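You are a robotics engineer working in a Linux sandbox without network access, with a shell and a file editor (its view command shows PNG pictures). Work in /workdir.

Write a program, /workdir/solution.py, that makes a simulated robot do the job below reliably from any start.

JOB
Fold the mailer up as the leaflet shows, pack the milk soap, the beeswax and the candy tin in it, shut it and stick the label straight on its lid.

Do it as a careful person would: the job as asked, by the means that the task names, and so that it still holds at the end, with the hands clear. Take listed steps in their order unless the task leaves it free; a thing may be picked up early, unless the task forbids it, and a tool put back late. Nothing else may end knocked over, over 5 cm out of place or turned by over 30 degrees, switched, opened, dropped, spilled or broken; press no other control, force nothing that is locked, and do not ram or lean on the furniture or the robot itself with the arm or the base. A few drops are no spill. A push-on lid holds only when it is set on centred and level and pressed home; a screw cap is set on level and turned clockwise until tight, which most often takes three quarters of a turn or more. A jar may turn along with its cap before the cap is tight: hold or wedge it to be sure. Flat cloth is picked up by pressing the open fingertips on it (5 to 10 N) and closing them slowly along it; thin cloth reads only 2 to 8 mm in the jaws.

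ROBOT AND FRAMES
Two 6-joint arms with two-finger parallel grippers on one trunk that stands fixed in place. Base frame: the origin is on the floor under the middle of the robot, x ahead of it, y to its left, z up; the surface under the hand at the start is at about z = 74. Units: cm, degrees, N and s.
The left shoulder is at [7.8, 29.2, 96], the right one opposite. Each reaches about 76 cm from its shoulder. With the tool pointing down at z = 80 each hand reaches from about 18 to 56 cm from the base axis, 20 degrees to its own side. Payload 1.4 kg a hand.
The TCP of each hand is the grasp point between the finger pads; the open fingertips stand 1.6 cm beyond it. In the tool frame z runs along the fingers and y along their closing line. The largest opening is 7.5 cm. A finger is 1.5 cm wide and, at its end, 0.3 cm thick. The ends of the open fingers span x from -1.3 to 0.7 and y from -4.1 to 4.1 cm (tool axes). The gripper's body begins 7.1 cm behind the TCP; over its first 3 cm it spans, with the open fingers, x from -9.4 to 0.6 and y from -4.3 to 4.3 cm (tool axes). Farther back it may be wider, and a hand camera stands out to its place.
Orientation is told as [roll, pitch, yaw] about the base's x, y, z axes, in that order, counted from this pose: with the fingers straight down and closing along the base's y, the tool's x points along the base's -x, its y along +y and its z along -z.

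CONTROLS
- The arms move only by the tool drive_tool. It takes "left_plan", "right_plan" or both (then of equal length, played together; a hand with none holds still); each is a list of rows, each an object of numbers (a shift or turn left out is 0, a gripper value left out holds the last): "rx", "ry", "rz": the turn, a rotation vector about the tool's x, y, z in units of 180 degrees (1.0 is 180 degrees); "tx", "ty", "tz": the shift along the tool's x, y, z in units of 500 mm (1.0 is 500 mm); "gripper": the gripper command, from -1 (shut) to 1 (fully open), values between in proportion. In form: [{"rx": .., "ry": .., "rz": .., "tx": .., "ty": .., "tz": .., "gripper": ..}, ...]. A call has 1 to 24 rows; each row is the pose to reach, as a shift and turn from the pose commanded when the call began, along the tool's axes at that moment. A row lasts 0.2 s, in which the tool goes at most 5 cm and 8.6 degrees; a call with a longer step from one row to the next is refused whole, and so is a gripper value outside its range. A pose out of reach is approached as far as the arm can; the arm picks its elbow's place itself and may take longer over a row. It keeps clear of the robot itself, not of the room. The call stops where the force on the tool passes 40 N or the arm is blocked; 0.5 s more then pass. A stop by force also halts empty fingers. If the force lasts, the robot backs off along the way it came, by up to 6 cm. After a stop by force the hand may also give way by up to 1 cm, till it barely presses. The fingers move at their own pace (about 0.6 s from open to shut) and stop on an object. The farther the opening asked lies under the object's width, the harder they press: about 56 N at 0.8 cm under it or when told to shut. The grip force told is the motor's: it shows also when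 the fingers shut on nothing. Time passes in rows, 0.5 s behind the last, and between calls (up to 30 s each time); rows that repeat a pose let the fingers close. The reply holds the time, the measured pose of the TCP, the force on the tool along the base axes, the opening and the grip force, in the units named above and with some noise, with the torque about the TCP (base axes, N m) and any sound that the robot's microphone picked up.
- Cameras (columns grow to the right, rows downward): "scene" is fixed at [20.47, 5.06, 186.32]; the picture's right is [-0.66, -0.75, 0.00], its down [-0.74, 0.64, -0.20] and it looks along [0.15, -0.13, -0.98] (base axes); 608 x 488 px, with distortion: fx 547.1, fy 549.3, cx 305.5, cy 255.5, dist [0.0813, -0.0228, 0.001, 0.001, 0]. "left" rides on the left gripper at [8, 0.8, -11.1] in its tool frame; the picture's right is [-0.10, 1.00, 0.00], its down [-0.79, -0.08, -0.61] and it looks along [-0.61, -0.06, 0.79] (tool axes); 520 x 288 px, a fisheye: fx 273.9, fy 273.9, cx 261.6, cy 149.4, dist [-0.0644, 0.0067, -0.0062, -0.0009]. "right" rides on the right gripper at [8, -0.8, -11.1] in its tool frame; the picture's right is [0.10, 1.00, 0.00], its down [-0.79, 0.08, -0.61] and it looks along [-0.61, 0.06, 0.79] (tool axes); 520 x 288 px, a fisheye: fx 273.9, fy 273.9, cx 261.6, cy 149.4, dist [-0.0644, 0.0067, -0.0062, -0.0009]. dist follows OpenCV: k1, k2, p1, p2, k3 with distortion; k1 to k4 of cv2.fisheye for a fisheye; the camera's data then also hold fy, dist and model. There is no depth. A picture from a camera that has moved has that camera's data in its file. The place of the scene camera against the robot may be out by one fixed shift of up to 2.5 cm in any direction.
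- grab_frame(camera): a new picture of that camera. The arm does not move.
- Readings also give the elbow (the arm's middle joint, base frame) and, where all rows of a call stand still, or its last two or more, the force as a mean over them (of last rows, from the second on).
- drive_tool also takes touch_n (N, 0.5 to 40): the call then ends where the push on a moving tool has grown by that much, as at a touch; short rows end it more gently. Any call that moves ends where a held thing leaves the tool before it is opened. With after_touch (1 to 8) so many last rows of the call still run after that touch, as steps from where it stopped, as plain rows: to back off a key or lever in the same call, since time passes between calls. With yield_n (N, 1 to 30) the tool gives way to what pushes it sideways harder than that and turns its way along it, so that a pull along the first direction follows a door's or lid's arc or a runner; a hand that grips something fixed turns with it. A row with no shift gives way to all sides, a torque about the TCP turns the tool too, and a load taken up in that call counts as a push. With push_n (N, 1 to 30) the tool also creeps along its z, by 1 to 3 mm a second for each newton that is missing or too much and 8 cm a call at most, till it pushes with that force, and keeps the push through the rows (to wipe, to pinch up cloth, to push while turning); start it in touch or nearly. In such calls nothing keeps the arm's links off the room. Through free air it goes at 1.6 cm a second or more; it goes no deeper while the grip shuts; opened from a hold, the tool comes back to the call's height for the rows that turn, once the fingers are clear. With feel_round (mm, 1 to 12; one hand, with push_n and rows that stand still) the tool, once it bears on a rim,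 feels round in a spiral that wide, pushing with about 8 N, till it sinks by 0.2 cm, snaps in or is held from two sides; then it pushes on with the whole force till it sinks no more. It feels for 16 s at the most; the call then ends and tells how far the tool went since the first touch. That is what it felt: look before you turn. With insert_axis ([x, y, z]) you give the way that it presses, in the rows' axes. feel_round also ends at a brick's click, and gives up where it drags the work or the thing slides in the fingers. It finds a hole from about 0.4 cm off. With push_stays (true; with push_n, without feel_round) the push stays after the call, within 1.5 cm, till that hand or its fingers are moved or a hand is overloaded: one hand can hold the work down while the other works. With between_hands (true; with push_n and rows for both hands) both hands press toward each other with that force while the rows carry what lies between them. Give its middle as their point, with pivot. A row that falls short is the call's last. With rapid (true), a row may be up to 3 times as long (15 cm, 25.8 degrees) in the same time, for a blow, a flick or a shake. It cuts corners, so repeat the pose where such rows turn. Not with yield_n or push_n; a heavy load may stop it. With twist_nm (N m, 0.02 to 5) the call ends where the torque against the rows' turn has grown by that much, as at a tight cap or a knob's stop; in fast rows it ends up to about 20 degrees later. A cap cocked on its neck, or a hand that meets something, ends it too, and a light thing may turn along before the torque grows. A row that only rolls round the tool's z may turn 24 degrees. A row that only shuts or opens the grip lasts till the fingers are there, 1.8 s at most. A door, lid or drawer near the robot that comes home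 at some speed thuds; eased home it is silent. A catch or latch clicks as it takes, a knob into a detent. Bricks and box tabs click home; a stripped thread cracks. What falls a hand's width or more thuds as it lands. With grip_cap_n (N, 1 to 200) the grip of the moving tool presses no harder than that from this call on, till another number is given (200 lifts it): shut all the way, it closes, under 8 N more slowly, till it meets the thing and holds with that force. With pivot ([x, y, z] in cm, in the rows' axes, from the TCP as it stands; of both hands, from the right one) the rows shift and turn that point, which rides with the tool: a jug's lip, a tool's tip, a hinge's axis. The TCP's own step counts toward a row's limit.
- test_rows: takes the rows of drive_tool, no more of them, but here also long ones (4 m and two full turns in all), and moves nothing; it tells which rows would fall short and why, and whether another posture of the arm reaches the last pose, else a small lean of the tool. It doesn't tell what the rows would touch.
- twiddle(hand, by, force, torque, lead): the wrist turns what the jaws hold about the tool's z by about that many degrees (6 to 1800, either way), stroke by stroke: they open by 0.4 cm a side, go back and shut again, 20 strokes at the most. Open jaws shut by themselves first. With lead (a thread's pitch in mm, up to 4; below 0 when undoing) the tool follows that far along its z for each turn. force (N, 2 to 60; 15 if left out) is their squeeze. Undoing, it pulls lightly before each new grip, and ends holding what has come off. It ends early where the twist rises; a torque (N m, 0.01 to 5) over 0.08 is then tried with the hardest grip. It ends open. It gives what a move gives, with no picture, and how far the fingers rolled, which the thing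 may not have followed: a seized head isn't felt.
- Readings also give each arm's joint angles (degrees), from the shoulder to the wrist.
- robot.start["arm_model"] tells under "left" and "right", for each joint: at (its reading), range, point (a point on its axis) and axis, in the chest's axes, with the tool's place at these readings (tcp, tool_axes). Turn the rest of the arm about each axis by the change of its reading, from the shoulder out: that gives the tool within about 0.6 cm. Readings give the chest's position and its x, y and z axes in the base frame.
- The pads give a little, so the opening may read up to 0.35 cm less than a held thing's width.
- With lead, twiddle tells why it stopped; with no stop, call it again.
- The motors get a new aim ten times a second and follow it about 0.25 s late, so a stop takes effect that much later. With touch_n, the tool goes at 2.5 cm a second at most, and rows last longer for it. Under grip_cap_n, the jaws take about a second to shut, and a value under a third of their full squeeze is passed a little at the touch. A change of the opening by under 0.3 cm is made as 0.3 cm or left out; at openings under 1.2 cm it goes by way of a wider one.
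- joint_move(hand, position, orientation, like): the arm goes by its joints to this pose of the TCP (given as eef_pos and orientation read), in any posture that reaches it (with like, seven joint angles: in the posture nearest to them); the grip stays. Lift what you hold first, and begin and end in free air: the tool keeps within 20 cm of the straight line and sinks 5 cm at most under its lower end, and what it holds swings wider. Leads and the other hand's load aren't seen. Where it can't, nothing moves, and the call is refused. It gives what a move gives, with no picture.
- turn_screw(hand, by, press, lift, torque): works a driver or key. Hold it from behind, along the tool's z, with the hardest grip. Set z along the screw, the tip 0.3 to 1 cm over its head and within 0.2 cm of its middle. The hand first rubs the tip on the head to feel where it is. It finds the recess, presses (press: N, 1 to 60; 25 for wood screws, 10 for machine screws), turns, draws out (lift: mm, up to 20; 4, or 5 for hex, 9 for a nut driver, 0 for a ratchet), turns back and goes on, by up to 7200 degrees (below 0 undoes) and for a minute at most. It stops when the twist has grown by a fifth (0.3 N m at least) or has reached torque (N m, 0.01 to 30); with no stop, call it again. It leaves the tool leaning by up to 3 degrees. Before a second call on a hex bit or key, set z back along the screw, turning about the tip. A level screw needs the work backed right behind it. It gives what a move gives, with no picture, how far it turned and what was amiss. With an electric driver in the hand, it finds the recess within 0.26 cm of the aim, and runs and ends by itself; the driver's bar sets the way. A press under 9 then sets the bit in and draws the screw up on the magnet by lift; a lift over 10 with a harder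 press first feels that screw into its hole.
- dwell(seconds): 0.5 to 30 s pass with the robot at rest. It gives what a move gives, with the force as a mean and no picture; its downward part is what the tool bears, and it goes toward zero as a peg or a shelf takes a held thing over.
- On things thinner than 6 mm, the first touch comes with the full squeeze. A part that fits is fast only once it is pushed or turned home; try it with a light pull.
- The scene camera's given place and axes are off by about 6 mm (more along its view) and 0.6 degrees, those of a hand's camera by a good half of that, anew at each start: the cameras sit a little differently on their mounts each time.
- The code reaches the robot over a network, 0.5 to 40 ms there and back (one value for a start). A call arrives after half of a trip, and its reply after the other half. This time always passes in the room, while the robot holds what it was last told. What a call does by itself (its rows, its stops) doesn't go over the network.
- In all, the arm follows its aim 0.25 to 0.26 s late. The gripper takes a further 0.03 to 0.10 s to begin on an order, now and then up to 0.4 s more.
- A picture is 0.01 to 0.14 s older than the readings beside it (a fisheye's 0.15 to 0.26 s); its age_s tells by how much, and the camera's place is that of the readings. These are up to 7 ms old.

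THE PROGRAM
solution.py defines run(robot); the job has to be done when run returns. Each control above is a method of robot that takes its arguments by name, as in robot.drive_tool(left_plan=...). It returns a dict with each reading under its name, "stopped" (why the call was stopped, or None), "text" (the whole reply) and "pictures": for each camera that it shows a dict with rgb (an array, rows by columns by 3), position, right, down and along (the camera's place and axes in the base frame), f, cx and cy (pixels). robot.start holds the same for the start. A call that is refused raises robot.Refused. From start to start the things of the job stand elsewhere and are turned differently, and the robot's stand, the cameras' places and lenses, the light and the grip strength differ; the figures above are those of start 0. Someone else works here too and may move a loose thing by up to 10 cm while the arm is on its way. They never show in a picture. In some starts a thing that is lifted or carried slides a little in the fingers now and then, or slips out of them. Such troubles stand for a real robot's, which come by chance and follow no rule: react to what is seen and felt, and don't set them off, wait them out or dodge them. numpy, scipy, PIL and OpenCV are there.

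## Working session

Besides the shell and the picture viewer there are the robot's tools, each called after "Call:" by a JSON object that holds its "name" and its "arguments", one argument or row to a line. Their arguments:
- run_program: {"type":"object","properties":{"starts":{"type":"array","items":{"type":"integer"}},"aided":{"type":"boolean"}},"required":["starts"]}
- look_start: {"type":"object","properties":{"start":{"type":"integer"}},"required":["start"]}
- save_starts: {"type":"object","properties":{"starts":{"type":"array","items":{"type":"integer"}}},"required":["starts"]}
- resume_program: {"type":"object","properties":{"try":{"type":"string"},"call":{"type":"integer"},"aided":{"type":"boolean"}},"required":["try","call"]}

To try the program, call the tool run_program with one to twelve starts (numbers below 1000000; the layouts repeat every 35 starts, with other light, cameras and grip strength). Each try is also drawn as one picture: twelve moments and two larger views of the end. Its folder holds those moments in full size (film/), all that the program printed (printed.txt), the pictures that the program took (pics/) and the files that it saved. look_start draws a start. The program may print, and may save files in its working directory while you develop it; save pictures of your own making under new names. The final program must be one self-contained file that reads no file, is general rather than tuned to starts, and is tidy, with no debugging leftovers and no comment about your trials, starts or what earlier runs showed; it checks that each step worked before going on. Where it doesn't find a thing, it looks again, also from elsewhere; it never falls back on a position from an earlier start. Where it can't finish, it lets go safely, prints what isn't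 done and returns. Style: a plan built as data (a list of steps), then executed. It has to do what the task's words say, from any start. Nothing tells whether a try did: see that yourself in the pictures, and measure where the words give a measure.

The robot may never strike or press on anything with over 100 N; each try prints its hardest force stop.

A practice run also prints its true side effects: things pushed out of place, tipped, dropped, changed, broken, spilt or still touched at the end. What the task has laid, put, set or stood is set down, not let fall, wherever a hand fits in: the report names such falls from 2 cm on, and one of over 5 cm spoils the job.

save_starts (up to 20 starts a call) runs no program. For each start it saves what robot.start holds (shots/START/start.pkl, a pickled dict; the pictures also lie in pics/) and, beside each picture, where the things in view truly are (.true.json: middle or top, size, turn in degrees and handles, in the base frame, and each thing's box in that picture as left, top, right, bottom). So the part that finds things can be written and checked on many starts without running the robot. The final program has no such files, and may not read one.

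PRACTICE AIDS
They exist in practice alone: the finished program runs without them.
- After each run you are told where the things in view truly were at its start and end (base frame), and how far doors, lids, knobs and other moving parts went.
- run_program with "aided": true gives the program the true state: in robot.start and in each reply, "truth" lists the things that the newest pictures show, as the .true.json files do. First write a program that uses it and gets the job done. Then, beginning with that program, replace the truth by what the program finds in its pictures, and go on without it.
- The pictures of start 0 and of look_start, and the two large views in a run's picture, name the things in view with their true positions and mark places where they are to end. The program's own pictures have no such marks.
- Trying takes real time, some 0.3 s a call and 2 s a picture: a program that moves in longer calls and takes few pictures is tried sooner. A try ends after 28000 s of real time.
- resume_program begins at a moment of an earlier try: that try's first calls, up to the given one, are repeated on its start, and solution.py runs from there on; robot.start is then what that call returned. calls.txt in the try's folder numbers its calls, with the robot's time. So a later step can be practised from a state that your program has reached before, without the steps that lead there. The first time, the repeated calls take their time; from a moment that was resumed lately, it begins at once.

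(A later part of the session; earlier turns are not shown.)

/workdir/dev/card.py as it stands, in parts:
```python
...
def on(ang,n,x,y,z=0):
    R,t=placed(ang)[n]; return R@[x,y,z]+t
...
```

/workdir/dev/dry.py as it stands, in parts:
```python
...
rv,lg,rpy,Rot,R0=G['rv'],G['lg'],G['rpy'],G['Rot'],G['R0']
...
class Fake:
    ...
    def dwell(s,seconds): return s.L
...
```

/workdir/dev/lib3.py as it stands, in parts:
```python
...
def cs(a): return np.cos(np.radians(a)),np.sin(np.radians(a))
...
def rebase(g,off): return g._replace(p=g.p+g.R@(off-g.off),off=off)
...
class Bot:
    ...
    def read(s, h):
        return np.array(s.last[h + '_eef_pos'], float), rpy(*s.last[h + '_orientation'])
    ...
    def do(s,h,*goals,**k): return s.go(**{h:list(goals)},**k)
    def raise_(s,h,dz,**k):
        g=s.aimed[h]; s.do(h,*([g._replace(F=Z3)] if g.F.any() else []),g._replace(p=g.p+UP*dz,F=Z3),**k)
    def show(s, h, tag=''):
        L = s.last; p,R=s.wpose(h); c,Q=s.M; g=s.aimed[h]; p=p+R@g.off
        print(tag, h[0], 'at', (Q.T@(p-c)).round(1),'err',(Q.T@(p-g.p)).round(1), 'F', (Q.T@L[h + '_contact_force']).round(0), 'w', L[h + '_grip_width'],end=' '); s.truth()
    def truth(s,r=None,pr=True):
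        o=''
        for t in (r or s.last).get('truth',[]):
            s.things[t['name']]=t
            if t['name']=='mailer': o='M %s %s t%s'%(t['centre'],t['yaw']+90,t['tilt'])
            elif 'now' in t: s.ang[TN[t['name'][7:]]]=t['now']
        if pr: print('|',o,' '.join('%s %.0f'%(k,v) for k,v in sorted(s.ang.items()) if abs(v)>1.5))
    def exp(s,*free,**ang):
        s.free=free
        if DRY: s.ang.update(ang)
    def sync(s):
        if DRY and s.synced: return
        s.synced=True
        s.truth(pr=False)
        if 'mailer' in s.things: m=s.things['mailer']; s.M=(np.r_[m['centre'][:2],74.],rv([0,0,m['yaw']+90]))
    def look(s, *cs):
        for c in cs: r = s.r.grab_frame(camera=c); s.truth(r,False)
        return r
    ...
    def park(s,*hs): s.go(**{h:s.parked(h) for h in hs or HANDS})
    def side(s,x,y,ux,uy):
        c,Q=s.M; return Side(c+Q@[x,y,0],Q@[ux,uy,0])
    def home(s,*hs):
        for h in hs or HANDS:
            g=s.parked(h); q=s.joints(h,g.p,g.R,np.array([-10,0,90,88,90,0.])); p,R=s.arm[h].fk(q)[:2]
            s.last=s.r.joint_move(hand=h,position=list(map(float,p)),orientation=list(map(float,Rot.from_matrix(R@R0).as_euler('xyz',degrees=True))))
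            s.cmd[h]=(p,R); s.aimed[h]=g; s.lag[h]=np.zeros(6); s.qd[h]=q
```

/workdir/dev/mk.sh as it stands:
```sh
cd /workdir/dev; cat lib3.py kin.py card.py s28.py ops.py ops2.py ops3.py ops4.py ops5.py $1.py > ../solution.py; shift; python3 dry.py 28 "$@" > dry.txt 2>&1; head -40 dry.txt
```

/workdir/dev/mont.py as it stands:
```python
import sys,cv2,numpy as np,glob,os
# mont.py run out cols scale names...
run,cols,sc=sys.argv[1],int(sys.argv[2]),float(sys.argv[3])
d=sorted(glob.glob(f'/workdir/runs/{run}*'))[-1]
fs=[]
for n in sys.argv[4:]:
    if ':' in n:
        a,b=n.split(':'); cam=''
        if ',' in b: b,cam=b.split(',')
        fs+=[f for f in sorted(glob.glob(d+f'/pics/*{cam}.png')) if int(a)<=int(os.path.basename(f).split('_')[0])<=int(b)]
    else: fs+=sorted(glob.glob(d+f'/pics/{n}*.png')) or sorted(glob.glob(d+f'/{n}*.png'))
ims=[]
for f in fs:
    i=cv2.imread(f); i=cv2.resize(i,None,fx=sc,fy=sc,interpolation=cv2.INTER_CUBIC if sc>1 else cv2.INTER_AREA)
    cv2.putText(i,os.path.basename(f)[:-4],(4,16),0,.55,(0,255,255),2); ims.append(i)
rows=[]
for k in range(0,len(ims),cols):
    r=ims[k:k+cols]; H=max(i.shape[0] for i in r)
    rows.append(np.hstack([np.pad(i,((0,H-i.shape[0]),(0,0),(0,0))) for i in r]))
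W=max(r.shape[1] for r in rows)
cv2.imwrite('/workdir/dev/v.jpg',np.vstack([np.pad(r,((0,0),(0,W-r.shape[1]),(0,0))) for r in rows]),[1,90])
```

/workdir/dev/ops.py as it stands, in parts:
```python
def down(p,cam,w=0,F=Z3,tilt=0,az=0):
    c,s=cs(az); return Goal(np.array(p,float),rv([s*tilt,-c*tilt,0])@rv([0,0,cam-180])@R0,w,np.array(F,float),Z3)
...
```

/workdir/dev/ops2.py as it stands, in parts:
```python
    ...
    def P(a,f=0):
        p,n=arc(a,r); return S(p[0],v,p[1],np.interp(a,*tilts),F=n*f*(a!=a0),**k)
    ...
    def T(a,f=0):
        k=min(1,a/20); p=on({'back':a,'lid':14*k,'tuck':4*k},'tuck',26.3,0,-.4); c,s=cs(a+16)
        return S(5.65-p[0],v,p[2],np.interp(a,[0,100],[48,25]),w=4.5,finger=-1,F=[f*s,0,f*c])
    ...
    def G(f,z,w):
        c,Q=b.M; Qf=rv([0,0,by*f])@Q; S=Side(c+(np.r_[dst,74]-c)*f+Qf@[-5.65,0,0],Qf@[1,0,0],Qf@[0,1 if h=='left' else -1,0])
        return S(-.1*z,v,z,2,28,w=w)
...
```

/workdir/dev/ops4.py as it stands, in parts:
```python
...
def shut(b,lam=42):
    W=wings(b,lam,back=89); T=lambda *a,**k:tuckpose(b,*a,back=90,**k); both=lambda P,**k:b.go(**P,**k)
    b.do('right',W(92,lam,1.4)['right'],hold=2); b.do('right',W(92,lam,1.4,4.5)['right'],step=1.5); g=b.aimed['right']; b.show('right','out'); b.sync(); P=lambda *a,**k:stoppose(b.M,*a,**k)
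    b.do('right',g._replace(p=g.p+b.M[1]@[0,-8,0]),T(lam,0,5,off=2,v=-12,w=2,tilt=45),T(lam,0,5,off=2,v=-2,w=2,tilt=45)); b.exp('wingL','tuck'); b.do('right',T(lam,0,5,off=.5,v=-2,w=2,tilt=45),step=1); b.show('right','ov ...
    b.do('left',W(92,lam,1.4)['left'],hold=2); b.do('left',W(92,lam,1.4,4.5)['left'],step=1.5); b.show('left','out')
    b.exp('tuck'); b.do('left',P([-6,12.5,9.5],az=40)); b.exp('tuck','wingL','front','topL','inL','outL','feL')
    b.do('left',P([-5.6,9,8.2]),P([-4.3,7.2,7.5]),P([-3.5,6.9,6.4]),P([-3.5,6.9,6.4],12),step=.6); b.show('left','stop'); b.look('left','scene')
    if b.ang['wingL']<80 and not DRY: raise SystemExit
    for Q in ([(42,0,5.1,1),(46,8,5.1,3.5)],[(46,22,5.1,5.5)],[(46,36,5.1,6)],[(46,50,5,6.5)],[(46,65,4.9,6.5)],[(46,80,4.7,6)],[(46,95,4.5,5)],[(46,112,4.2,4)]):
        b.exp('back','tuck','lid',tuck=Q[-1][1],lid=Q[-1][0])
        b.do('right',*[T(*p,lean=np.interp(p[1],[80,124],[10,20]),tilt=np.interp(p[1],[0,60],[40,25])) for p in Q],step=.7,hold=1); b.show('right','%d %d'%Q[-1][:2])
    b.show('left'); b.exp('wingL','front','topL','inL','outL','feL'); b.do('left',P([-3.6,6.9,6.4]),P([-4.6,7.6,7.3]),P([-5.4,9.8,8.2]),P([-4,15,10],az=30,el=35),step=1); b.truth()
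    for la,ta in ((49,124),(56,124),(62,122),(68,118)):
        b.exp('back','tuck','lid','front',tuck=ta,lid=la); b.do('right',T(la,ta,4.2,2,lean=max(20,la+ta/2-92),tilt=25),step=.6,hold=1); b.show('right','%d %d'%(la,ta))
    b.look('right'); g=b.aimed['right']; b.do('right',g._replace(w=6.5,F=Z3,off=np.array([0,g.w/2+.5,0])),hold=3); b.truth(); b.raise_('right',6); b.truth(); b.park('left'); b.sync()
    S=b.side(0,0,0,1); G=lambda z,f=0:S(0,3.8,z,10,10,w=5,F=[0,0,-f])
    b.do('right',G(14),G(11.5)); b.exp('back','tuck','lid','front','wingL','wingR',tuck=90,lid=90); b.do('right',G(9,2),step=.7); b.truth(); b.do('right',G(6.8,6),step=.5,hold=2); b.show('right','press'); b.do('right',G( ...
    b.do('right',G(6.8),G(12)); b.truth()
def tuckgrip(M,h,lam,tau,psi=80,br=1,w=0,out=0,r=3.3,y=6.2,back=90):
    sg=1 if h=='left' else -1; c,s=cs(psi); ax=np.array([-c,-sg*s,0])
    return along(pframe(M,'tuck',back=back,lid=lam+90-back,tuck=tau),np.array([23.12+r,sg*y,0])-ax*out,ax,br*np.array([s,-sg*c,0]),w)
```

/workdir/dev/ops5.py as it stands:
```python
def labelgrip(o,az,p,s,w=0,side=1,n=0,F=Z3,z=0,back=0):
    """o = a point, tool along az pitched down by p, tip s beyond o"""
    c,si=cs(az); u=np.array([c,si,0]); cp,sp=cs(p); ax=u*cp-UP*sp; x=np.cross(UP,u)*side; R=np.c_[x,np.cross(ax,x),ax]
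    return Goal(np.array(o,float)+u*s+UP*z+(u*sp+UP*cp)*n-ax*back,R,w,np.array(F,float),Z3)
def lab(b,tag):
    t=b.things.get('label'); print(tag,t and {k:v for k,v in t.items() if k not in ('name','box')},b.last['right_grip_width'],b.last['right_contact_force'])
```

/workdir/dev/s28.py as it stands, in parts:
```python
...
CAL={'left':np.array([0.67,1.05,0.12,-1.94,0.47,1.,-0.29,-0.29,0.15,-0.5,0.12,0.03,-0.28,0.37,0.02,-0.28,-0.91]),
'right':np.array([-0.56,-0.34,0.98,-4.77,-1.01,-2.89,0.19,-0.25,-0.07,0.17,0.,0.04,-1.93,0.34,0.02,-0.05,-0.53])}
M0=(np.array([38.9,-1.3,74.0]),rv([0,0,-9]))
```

View /workdir/dev/v.jpg

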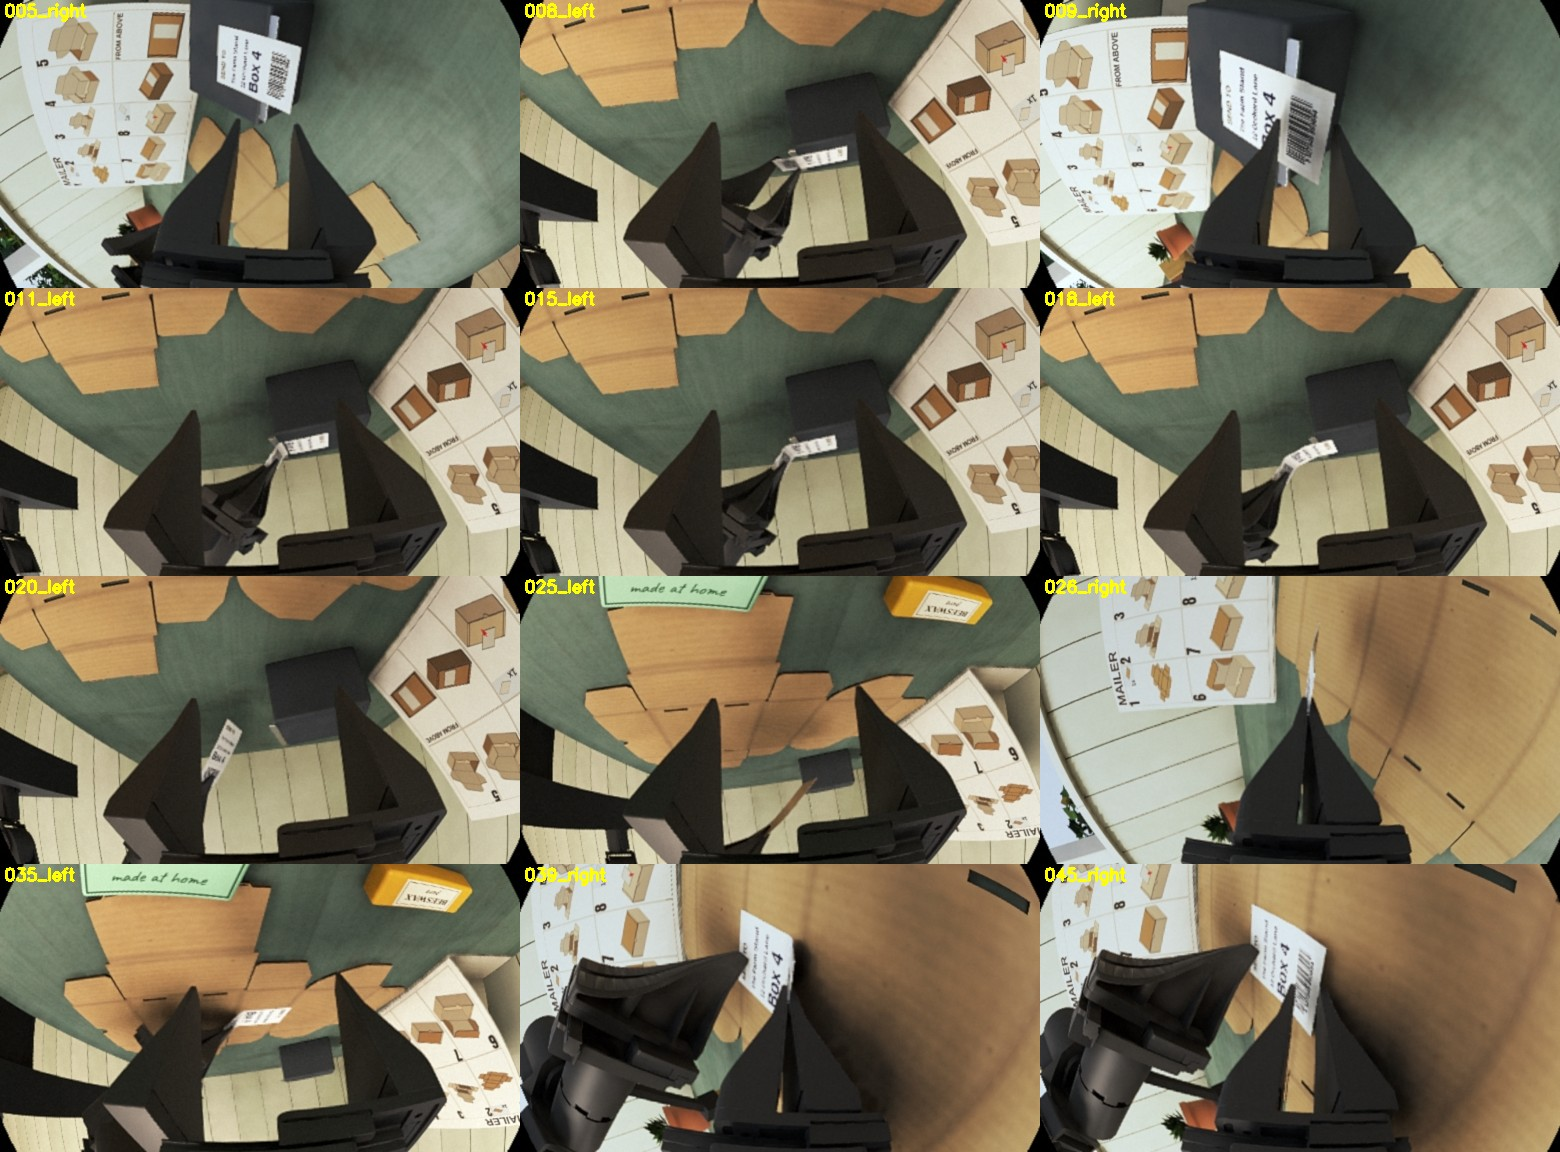

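```bash
cd /workdir
python3 - <<'E'
s=open('dev/ops4.py').read()
a=s.index("    b.show('left'); b.exp('wingL','front'"); e=s.index("def tuckgrip")
s=s[:a]+'''    V=lambda la,ta,fz,r=4.0,**k:T(la,ta,r,lean=max(20,la+ta/2-92),tilt=25,**k)._replace(F=np.array([0,0,-fz]))
    b.do('right',V(46,122,2),hold=1); b.show('right','straddle')
    b.exp('wingL','front','topL','inL','outL','feL'); b.do('left',P([-3.6,6.9,6.4]),P([-4.6,7.6,7.3]),P([-5.4,9.8,8.2]),P([-4,15,10],az=30,el=35),step=1); b.show('right','alone')
    for la,ta in ((50,122),(55,122),(60,120),(64,118)):
        b.exp('back','tuck','lid','front',tuck=ta,lid=la); b.do('right',V(la,ta,3.5),step=.6,hold=1); b.show('right','%d %d'%(la,ta))
    b.look('right'); b.park('left')
    def D(la,w,lean,f,d=8.2):
        p=on(dict(back=90,lid=la),'lid',12.13+d,0,-.14); g=T(la,118,4,lean=lean,tilt=25); c,s=cs(la)
        return g._replace(p=b.M[0]+b.M[1]@p,w=w,off=np.array([0,-w/2,0]),F=np.array([0,0,-f]))
    g=b.aimed['right']; b.aimed['right']=rebase(g,np.array([0,-g.w/2,0])); print(b.M[1].T@(b.aimed['right'].p-b.M[0]),g.w)
    for A in ((65,g.w+.7,18,3),(68,6,8,3.5),(74,7.4,0,4),(82,7.4,0,5),(90,7.4,0,6),(90,7.4,0,14)):
        b.exp('back','tuck','lid','front','wingL','wingR',tuck=100,lid=A[0]); b.do('right',D(*A),step=.6,hold=2); b.show('right',str(A))
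    b.do('right',D(90,7.4,0,0)); b.raise_('right',4); b.truth(); b.sync()
    S=b.side(0,0,0,1); G=lambda z,f=0:S(0,4.2,z,10,10,spin=90,w=7.4,F=[0,0,-f])
    b.do('right',G(12),G(9)); b.do('right',G(6.9),G(6.9,8),step=.5,hold=2); b.show('right','press'); b.do('right',G(6.9,24),hold=5); b.show('right','press')
    b.do('right',G(6.9),G(12)); b.truth()
'''+s[e:]
open('dev/ops4.py','w').write(s)
E
cat >> dev/ops5.py <<'E'
def label(b,p=50):
    az=16; c=np.array([55.8,-31.3,81.5]); u=np.array([*cs(az),0]); o=c-u*3.0; G=lambda s=0,w=0,**k:labelgrip(o,az,p,s,w,-1,**k); b.exp()
    b.do('right',G(0,3,back=7,z=2)); b.do('right',G(0,3,back=3),G(0,3),step=1,hold=1); b.do('right',G(0,0),hold=4); b.look('right')
    b.do('right',*[G(s,z=z) for s,z in [(-.5,.5),(-1.5,1),(-4,2),(-9,3),(-11,8)]],step=1); lab(b,'pulled'); b.sync()
    az2=lg(b.M[1])[2]; P=lambda x,z,w=0,**k:labelgrip(b.M[0]+b.M[1]@[x,0,6.9],az2,35,0,w,-1,z=z,**k)
    W=lambda x,y,z=0,f=0,w=0:down(b.M[0]+b.M[1]@[x,y,6.9+z],85,w,[0,0,-f],36,-95)
    b.do('right',P(-1.8,9)); b.look('right'); b.exp('lid','tuck','front','wingL','wingR'); b.do('right',P(-1.7,5.5),P(-1.7,4),P(-2.4,2),P(-2.9,.8),step=.7,hold=1); lab(b,'laid')
    b.do('left',W(3,6,5),W(3,0,3)); b.do('left',W(3,0),W(3,0,f=6),step=.6,hold=2); b.do('right',P(-2.9,.8,1.3,n=.6),hold=3); b.do('right',P(-7,.8,1.3,n=.6),step=.6); b.look('right'); lab(b,'out')
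    b.raise_('right',5); b.park('right'); b.raise_('left',2)
    for x in (1.8,-1.8):
        for y in (-2.2,0,2.2): b.do('left',W(x,y,1.5,w=3.8),W(x,y,w=3.8),W(x,y,f=10,w=3.8),W(x,y,w=3.8),W(x,y,1.5,w=3.8),step=.8)
    b.look('left'); lab(b,'dabbed'); b.truth()
E
cat > dev/e27.py <<'E'
def run(robot):
    b=Bot(robot,CAL,M0); b.home(); b.look('scene'); b.sync(); b.truth(); b.exp(front=90,back=89,**{k+n:90 for k in ('fe','be','out','top','in') for n in 'LR'})
    shut(b); b.park(); b.look('scene'); b.truth(); b.last=robot.dwell(seconds=3); b.truth()
    if b.ang['lid']>80: label(b); b.park(); b.look('scene'); b.truth(); lab(b,'end')
E
MD=44.3,2,1 sh dev/mk.sh e27
```

```text
5 shut:357/wings:347/both:344 gap 0.5; j5-j5
6 shut:357/wings:347/both:344 gap 0.7; j5-j5
8 shut:358 r.back>tuck 0.3
Traceback (most recent call last):
  File "/workdir/dev/dry.py", line 63, in <module>
    f=Fake(pickle.load(open(f'/workdir/shots/{sys.argv[1]}/start.pkl','rb'))); G['run'](f); print('dry ok, unreachable rows',seen[0],'time',f.L['time'],'calls',f.n)
                                                                               ~~~~~~~~^^^
  File "<string>", line 406, in run
  File "<string>", line 376, in shut
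  File "/workdir/dev/dry.py", line 59, in pr
    if a and a[0]=='UNREACHABLE':
             ^^^^^^^^^^^^^^^^^^^
ValueError: The truth value of an array with more than one element is ambiguous. Use a.any() or a.all()
```

```bash
cd /workdir; sed -i 's/print(b.M\[1\].T@(b.aimed/print("rear",b.M[1].T@(b.aimed/' dev/ops4.py; MD=44.3,2,1 sh dev/mk.sh e27
```

```text
5 shut:357/wings:347/both:344 gap 0.5; j5-j5
6 shut:357/wings:347/both:344 gap 0.7; j5-j5
8 shut:358 r.back>tuck 0.3
45 label:394 feeder 0.4
46 label:394 feeder 0.2
47 label:395 feeder 1.1
dry ok, unreachable rows 0 time 133.7 calls 63
```

Call:
{"name": "resume_program", "arguments": {
  "try": "040_start28",
  "call": 208,
  "aided": true
}}

```text
start 28: the program ran to its end; ended at 573 s after 76 calls; force stops 0; side effects: none; picture: runs/045_start28/film.png
truly, at the start (base frame, cm): mailer middle [38.9, -1.3, 74.1], turned -99.0 degrees; milk soap middle [42.3, 24.6, 75.0], turned -20.0 degrees; mailer inside top [39.3, -1.3, 74.3], turned -99.0 degrees; beeswax middle [56.7, 21.8, 74.8], turned -180.0 degrees; candy tin middle [59.3, 37.0, 74.9], turned -98.0 degrees; label middle [55.8, -31.3, 81.5], turned -74.0 degrees; mailer right inner wall middle [35.9, -20.8, 74.1], turned to 0.0 degrees (shut 90.0, open 0.0); mailer right wall top middle [36.5, -17.3, 74.1], turned to 0.0 degrees (shut 90.0, open 0.0); mailer right outer wall middle [37.0, -13.7, 74.1], turned to -0.0 degrees (shut 90.0, open 0.0); label feeder middle [59.4, -30.2, 77.7], turned -74.0 degrees; mailer right front ear middle [28.5, -11.3, 74.1], turned to -0.0 degrees (shut 90.0, open 0.0); mailer right back ear middle [45.8, -14.0, 74.1], turned to 0.0 degrees (shut 90.0, open 0.0)
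truly, at the end (base frame, cm): milk soap middle [35.6, 35.0, 75.0], turned -4.0 degrees; candy tin middle [56.4, 37.5, 74.9], turned -68.0 degrees; label middle [42.9, 2.3, 80.6], turned -91.0 degrees; mailer left wall top middle [43.3, 11.1, 80.6], turned to 93.4 degrees (shut 90.0, open 0.0); label feeder middle [59.4, -30.3, 77.7], turned -74.0 degrees; mailer left outer wall middle [43.4, 11.4, 77.4], turned to 89.6 degrees (shut 90.0, open 0.0); mailer left inner wall middle [43.3, 10.7, 77.4], turned to 86.0 degrees (shut 90.0, open 0.0); mailer left lid wing middle [43.4, 10.3, 78.0], turned to 89.0 degrees (shut 90.0, open 0.0); mailer right wall top middle [42.7, -7.0, 80.7], turned to 88.5 degrees (shut 90.0, open 0.0); mailer right outer wall middle [42.7, -7.3, 77.4], turned to 89.6 degrees (shut 90.0, open 0.0); mailer right inner wall middle [42.7, -6.6, 77.5], turned to 90.9 degrees (shut 90.0, open 0.0)
truly, parts that move: mailer right inner wall turns from 90 (shut) to 0 (open) degrees: 0 at the start, 0 to 90.9 on the way, 90.9 at the end; mailer right wall top turns from 90 (shut) to 0 (open) degrees: 0 at the start, 0 to 88.5 on the way, 88.5 at the end; mailer right outer wall turns from 90 (shut) to 0 (open) degrees: -0 at the start, -0 to 89.6 on the way, 89.6 at the end; mailer right front ear turns from 90 (shut) to 0 (open) degrees: -0 at the start, -0 to 89.5 on the way, 89.5 at the end; mailer right back ear turns from 90 (shut) to 0 (open) degrees: 0 at the start, 0 to 0 on the way, 0 at the end; mailer left wall top turns from 90 (shut) to 0 (open) degrees: 88.3 at the start, 88.3 to 94.4 on the way, 93.4 at the end; mailer left outer wall turns from 90 (shut) to 0 (open) degrees: 89.6 at the start, 89.6 to 90.4 on the way, 89.6 at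 the end; mailer left inner wall turns from 90 (shut) to 0 (open) degrees: 91 at the start, 86 to 91.1 on the way, 86 at the end
] err [ 0.6 -0.3 -0.2] F [ 1. -2.  5.] w 7.39 | M [43.2, 2.1, 74.1] -2.0 t0 back 91 feR 90 front 90 inL 86 inR 91 lid 81 outL 90 outR 90 topL 93 topR 88 tuck 98 wingL 89 wingR 89
(90, 7.4, 0, 6) r at [-2.  -0.3  6.7] err [ 0.6 -0.3 -0.1] F [ 2. -1.  8.] w 7.39 | M [43.2, 2.1, 74.1] -2.0 t0 back 91 feR 90 front 89 inL 86 inR 91 lid 91 outL 90 outR 90 topL 93 topR 88 tuck 88 wingL 89 wingR 89
(90, 7.4, 0, 14) r at [-2.1 -0.4  6.5] err [ 0.5 -0.4 -0.3] F [ 1. -2. 16.] w 7.39 | M [43.2, 2.1, 74.1] -2.0 t0 back 91 feR 90 front 89 inL 86 inR 91 lid 91 outL 90 outR 90 topL 93 topR 88 tuck 88 wingL 89 wingR 89
| M [43.2, 2.1, 74.1] -2.0 t0 back 91 feR 90 front 89 inL 86 inR 91 lid 91 outL 90 outR 90 topL 93 topR 88 tuck 88 wingL 89 wingR 89
press r at [-4.8 -0.5  5.9] err [-0.6 -0.5 -1. ] F [-1. -1.  6.] w 7.39 | M [43.2, 2.1, 74.1] -2.0 t0 back 91 feR 90 front 89 inL 86 inR 91 lid 91 outL 90 outR 90 topL 93 topR 88 tuck 88 wingL 89 wingR 89
press r at [-4.7 -0.8  5.7] err [-0.5 -0.8 -1.2] F [-2. -2. 22.] w 7.39 | M [43.2, 2.1, 74.1] -2.0 t0 back 91 feR 90 front 89 inL 86 inR 91 lid 92 outL 90 outR 90 topL 93 topR 88 tuck 88 wingL 89 wingR 89
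| M [43.2, 2.1, 74.1] -2.0 t0 back 91 feR 90 front 89 inL 86 inR 91 lid 92 outL 90 outR 90 topL 93 topR 88 tuck 88 wingL 89 wingR 89
| M [43.2, 2.1, 74.1] -2.0 t0 back 91 feR 90 front 89 inL 86 inR 91 lid 92 outL 90 outR 90 topL 93 topR 88 tuck 88 wingL 89 wingR 89
| M [43.2, 2.1, 74.1] -2.0 t0 back 91 feR 90 front 89 inL 86 inR 91 lid 92 outL 90 outR 90 topL 93 topR 88 tuck 88 wingL 89 wingR 89
pulled {'centre': [56.9, -31.1, 82.7], 'size': [6.0, 9.0, 0.0], 'yaw': -74.0, 'tilt': 4, 'foot_top_z': [81.5, 84.0]} 0.03 [-0.4, 0.5, -1.7]
laid {'centre': [43.3, 1.9, 87.8], 'size': [6.0, 9.0, 0.0], 'yaw': -92.0, 'tilt': 42, 'foot_top_z': [84.9, 90.8]} 0.03 [0.0, 0.5, -0.2]
out {'centre': [42.9, 2.3, 80.6], 'size': [6.0, 9.0, 0.0], 'yaw': -91.0, 'tilt': 1, 'foot_top_z': [80.4, 80.8]} 1.34 [0.8, 1.3, -1.2]
dabbed {'centre': [42.9, 2.3, 80.6], 'size': [6.0, 9.0, 0.0], 'yaw': -91.0, 'tilt': 2, 'foot_top_z': [80.4, 80.8]} 1.34 [-0.6, 0.9, -1.5]
| M [43.0, 2.0, 74.1] -2.0 t0 back 91 feR 90 front 89 inL 86 inR 91 lid 91 outL 90 outR 90 topL 93 topR 88 tuck 88 wingL 89 wingR 89
| M [43.0, 2.0, 74.1] -2.0 t0 back 91 feR 90 front 89 inL 86 inR 91 lid 91 outL 90 outR 90 topL 93 topR 88 tuck 88 wingL 89 wingR 89
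end {'centre': [42.9, 2.3, 80.6], 'size': [6.0, 9.0, 0.0], 'yaw': -91.0, 'tilt': 2, 'foot_top_z': [80.4, 80.8]} 1.34 [-0.9, 0.0, 0.3]
```

```bash
cd /workdir; sed -n '/^46 95/,/^(90, 7.4, 0, 6/p' runs/045_start28/printed.txt | cut -c1-230 | sed 's/outL 90 outR 90//; s/inR 91//; s/topR 88//; s/feR 90//; s/wingL.*//'; python3 dev/mont.py 045 3 .9 280:400
```

```text
46 95 r at [-4.7 -0.5 10.5] err [ 0.5 -0.5 -0.3] F [-1.  1.  2.] w 5.6 | M [43.9, 2.1, 74.1] -3.0 t0 back 91 front 90 inL 86  lid 47  topL 94  tuck 107 
46 112 r at [-3.4 -0.4 10.4] err [ 0.6 -0.4  0. ] F [ 0. -0.  3.] w 4.65 | M [44.2, 2.1, 74.1] -2.0 t0 back 90 front 90 inL 86  lid 45  topL 94  tuck 122 
straddle r at [-3.3 -0.3 10.4] err [-0.  -0.3  0.1] F [ 0. -0.  1.] w 3.86 | M [44.2, 2.1, 74.1] -2.0 t0 back 91 front 90 inL 86  lid 44  topL 94  tuck 128 
alone r at [-3.3 -0.2 10.4] err [-0.1 -0.2  0.1] F [1. 0. 2.] w 3.86 | M [44.2, 2.1, 74.1] -2.0 t0 back 91 front 90 inL 86  lid 44  topL 93  tuck 128 
50 122 r at [-3.5 -0.3 10.1] err [-0.  -0.3  0.4] F [0. 0. 4.] w 4.2 | M [44.3, 2.1, 74.1] -2.0 t0 back 91 front 90 inL 86  lid 45  topL 93  tuck 125 
55 122 r at [-3.7 -0.3  9.2] err [-0.  -0.3  0.3] F [ 1. -0.  4.] w 4.2 | M [44.3, 2.1, 74.1] -2.0 t0 back 91 front 90 inL 86  lid 51  topL 93  tuck 126 
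60 120 r at [-4.  -0.3  8.4] err [ 0.  -0.3  0.2] F [-0.  0.  4.] w 4.2 | M [44.3, 2.1, 74.1] -2.0 t0 back 91 front 90 inL 86  lid 56  topL 93  tuck 126 
64 118 r at [-4.2 -0.2  7.6] err [ 0.  -0.2  0.2] F [0. 1. 4.] w 4.31 | M [44.3, 2.1, 74.1] -2.0 t0 back 91 front 90 inL 86  lid 61  topL 93  tuck 125 
rear [-0.41 -0.    9.73] 4.456477350077877
(65, 5.1564773500778776, 18, 3) r at [-1.6 -0.3 10. ] err [ 0.1 -0.3 -0.2] F [-1. -2.  2.] w 5.15 | M [43.2, 2.1, 74.1] -2.0 t0 back 91  front 90 inL 86  lid 61  topL 93  tuck 106 
(68, 6, 8, 3.5) r at [-1.4 -0.4  9.8] err [ 0.5 -0.4 -0. ] F [-1. -2.  3.] w 5.99 | M [43.2, 2.1, 74.1] -2.0 t0 back 91  front 90 inL 86  lid 62  topL 93  tuck 106 
(74, 7.4, 0, 4) r at [-1.2 -0.3  9.5] err [ 1.  -0.3  0.5] F [-2. -2.  3.] w 7.39 | M [43.2, 2.1, 74.1] -2.0 t0 back 91  front 90 inL 86  lid 64  topL 93  tuck 106 
(82, 7.4, 0, 5) r at [-1.9 -0.3  7.7] err [ 0.6 -0.3 -0.2] F [ 1. -2.  5.] w 7.39 | M [43.2, 2.1, 74.1] -2.0 t0 back 91  front 90 inL 86  lid 81  topL 93  tuck 98 
(90, 7.4, 0, 6) r at [-2.  -0.3  6.7] err [ 0.6 -0.3 -0.1] F [ 2. -1.  8.] w 7.39 | M [43.2, 2.1, 74.1] -2.0 t0 back 91  front 89 inL 86  lid 91  topL 93  tuck 88 
```

View /workdir/dev/v.jpg

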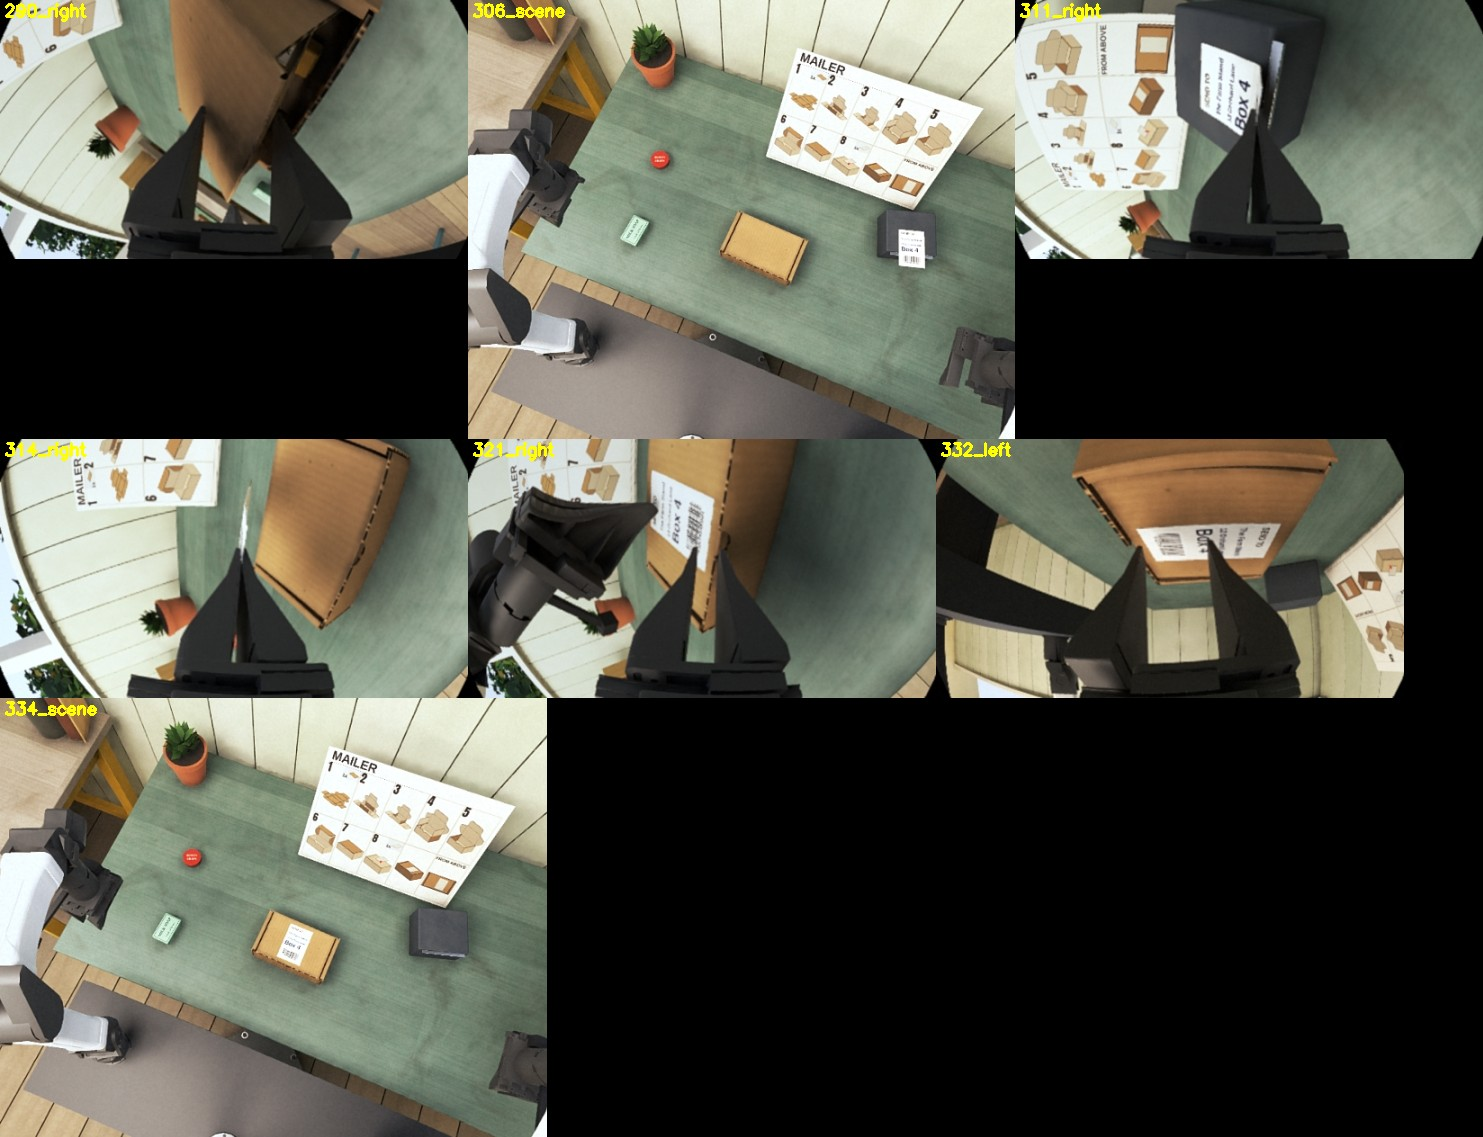

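```bash
cd /workdir
cp solution.py dev/sol045.py; python3 - <<'E'
import cv2,numpy as np,glob
ims=[]
for s in range(35):
    i=cv2.imread(glob.glob(f'/workdir/shots/{s}/pics/*scene.png')[0]); i=cv2.resize(i,None,fx=.46,fy=.46,interpolation=cv2.INTER_AREA); cv2.putText(i,str(s),(4,18),0,.7,(0,0,255),2); ims.append(i)
cv2.imwrite('dev/v.jpg',np.vstack([np.hstack(ims[k:k+7]) for k in range(0,35,7)]),[1,88])
E
cat dev/flat.py dev/calfit3.py dev/cam.py
```

```text
exec(open('lib0.py').read()); exec(open('kin.py').read())
from cam import *
from scipy.ndimage import map_coordinates, gaussian_filter1d
from scipy.optimize import least_squares
HALF=[(29.0,0),(29.0,5.8),(28.85,6.55),(28.45,7.2),(27.8,7.6),(27.0,7.75),(23.15,7.75),(23.15,8.2),(22.4,8.2),(20.5,13.85),(17.2,13.85),(15.6,13.0),(14.2,11.75),(13.0,10.1),(12.45,8.4),(12.1,8.4),(12.1,9.1),(11.8,9.1),(11.8,11.9),(10.45,14.3),(6.3,14.3),(5.95,13.95),(5.75,14.0),(5.75,15.85),(5.35,15.85),(5.15,22.8),(4.15,22.8),(4.1,23.05),(1.9,23.05),(1.85,22.8),(-1.85,22.8),(-1.9,23.05),(-4.1,23.05),(-4.15,22.8),(-5.15,22.8),(-5.35,15.85),(-5.75,15.85),(-5.75,14.0),(-5.95,13.95),(-6.3,14.3),(-10.45,14.3),(-11.8,11.9),(-11.8,9.1),(-12.1,9.1),(-12.1,1.1)]
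OUT=np.array(HALF+[(x,-y) for x,y in HALF[:0:-1]])
def samples(OUT):
    P=[];N=[];I=[]
    for i,(a,b) in enumerate(zip(OUT,np.roll(OUT,-1,0))):
        L=np.linalg.norm(b-a)
        if L<0.9 or (a[0]==b[0]==-12.1 and a[1]*b[1]<0): continue
        n=max(1,int((L-0.4)/0.5)); t=(0.2+(np.arange(n)+.5)/n*(L-0.4))/L
        d=(b-a)/L
        for f in t: P.append([*(a+(b-a)*f),0]); N.append([d[1],-d[0],0]); I.append(i)
    return np.array(P),np.array(N),np.array(I)
SP,SN,SI=samples(OUT)
def moved(cam,x):
    Q=Rot.from_rotvec(x[3:6]).as_matrix(); c=dict(cam)
    c['position']=cam['position']+x[:3]
    for k in('right','down','along'): c[k]=Q@cam[k]
    return c
def fitcam(cam,c,R,radii=(30,20,12,6,4,3,3)):
    im=cam['rgb'].astype(np.float32); f=cv2.GaussianBlur(im[...,0]-im[...,1],(0,0),0.7); lum=im.max(2)
    P=SP@R.T+c; N=SN@R.T; x=np.zeros(6)
    for rad in radii:
        C=moved(cam,x); side=((C['position']-P)*N).sum(1)>0
        Q=P+np.where(side,-0.14,0.14)[:,None]*[0,0,1]
        uv=project(C,Q); T=np.cross([0,0,1],N); t=project(C,Q+0.05*T)-uv; t/=np.linalg.norm(t,axis=1)[:,None]
        n=np.c_[t[:,1],-t[:,0]]; n*=np.sign(((project(C,Q+0.05*N)-uv)*n).sum(1))[:,None]
        s=np.arange(-rad-3,rad+3.01,0.5); g=uv[:,None]+n[:,None]*s[None,:,None]
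        v=map_coordinates(f,[g[...,1],g[...,0]],order=1,cval=np.nan); l=map_coordinates(lum,[g[...,1],g[...,0]],order=1)
        d=np.nan_to_num(v[:,4:-8]-v[:,8:-4]); ok=(v[:,:-12]>8)&(v[:,12:]<-8)&(l[:,12:]>45); s=s[6:-6]
        k=np.argmax(d*ok*(1-0.3*np.abs(s)/rad),1); i=np.arange(len(k)); good=ok[i,k]&(k>0)&(k<len(s)-1)&(d[i,k]>12)&((Q-C['position'])@C['along']>0)
        k=np.clip(k,1,len(s)-2); a,b_,c_=d[i,k-1],d[i,k],d[i,k+1]
        off=s[k]+np.clip(0.25*(a-c_)/(a-2*b_+c_-1e-6),-.5,.5)
        tg=(uv+n*off[:,None])[good]; Qg=Q[good]; ng=n[good]
        res=lambda x:np.r_[((project(moved(cam,x),Qg)-tg)*ng).sum(1),x[:3]/1.0*rad/6,x[3:]/0.06*rad/6]
        r=least_squares(res,x,loss='cauchy',f_scale=max(0.4,rad/5)); x=r.x
    e=r.fun[:-6]
    return x,good,e,tg,uv
def mframe(m):
    return np.r_[m['centre'][:2],74.14],Rot.from_euler('z',m['yaw']+90,degrees=True).as_matrix()
if __name__=='__main__':
  for s in (28,27,2):
    m,am,log=pickle.load(open(f'../runs/006_start{s}/log.pkl','rb')); c,R=mframe(m); out=[]; ims=[]
    for h,L,cam in log[1:]:
        x,good,e,tg,uv=fitcam(cam,c,R)
        p=np.array(L[h+'_eef_pos']); Q=Rot.from_rotvec(x[3:]).as_matrix(); dp=cam['position']+x[:3]+Q@(p-cam['position'])-p
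        if s==28: print(h,np.array(L[h+'_joint angles'])[[0,1,3,4,5,6]],good.sum(),(np.abs(e)<1).sum(),np.median(np.abs(e)).round(2),'dcam',x[:3],'dtcp',dp,'rot',np.degrees(x[3:]))
        out.append((h,L,cam,x,(np.abs(e)<1).sum()))
    pickle.dump((m,am,out),open(f'cal{s}.pkl','wb'))
exec(open('calfit.py').read().split('for s in')[0])
for s in (28,27,2):
  m,am,out=pickle.load(open(f'cal{s}.pkl','rb'))
  for h in ('left','right'):
    A=Arm(am[h]); D=[]; prev=None
    for hh,L,cam,x,n in out:
        if hh!=h: continue
        q=np.array(L[h+'_joint angles'])[A.idx]; p=np.array(L[h+'_eef_pos']); R=rpy(*L[h+'_orientation'])
        q,_=A.ik(p,R,q)
        cp,cR=camT(cam); tp,tR=camT(moved(cam,x))
        d=np.sign(q-prev) if prev is not None else q*0; prev=q
        if n>60: D.append((q,R.T@(cp-p),R.T@cR,tp,tR,grav(A,q),d))
    for mode in ('base','base+sag','base+link','base+dir','base+gain'):
        def res(x):
            r=[]
            for q,cp,cR,tp,tR,g,d in D:
                dq=x[:6].copy()
                if 'sag' in mode: dq+=x[18:24]*g
                if 'dir' in mode: dq+=x[18:24]*d
                if 'gain' in mode: dq+=x[18:24]*(q-[30,40,80,50,90,0])/100
                p,R,pts,axs=A.fk(q+dq)
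                if 'link' in mode:
                    p=p+(pts[2]-pts[1])*x[18]/26+(pts[3]-pts[2])*x[19]/26
                W=Rot.from_rotvec([x[15],x[16],0],degrees=True).as_matrix(); p=W@(p-pts[0])+pts[0]+x[12:15]; R=W@R
                P=p+R@(cp+x[6:9]); Q=R@Rot.from_rotvec(np.radians(x[9:12])).as_matrix()@cR
                E=Rot.from_matrix(Q@tR.T).as_rotvec()
                r.append(np.r_[P-tp+np.cross(E,p-P),np.degrees(E)*0.25])
            return np.r_[np.ravel(r),x[:6]*0.005,x[6:12]*0.1,x[12:18]*.02,x[18:]*0.05]
        r=least_squares(res,np.zeros(24)); e=r.fun[:len(D)*6].reshape(-1,6)
        x=r.x
        print(s,h[0],f'{mode:9s}','rms',np.sqrt((e**2).mean(0))*[1,1,1,4,4,4],'off',x[:6],'cam',x[6:12],'base',x[12:17],'ex',x[18:24] if mode!='base' else '')
import numpy as np, cv2, json, pickle
def project(cam,P):
    P=np.asarray(P,float); sh=P.shape[:-1]; d=P.reshape(-1,3)-np.asarray(cam['position'])
    x=d@np.asarray(cam['right']); y=d@np.asarray(cam['down']); z=d@np.asarray(cam['along'])
    k=cam['dist']
    if cam['model']=='fisheye':
        r=np.hypot(x,y)+1e-9; th=np.arctan2(r,z); t2=th*th
        s=th*(1+t2*(k[0]+t2*(k[1]+t2*(k[2]+t2*k[3]))))/r
        u,v=x*s,y*s
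    else:
        x,y=x/z,y/z; r2=x*x+y*y; s=1+r2*(k[0]+r2*(k[1]+r2*k[4]))
        u=x*s+2*k[2]*x*y+k[3]*(r2+2*x*x); v=y*s+k[2]*(r2+2*y*y)+2*k[3]*x*y
    return np.stack([cam['f']*u+cam['cx'],cam['fy']*v+cam['cy']],-1).reshape(*sh,2)
def truth(s):
    T={}
    for c in ['scene','left','right']:
        for t in json.load(open(f'/workdir/shots/{s}/pics/000_{c}.true.json'))['things']: T[t['name']]=t
    return T
def start(s): return pickle.load(open(f'/workdir/shots/{s}/start.pkl','rb'))
```

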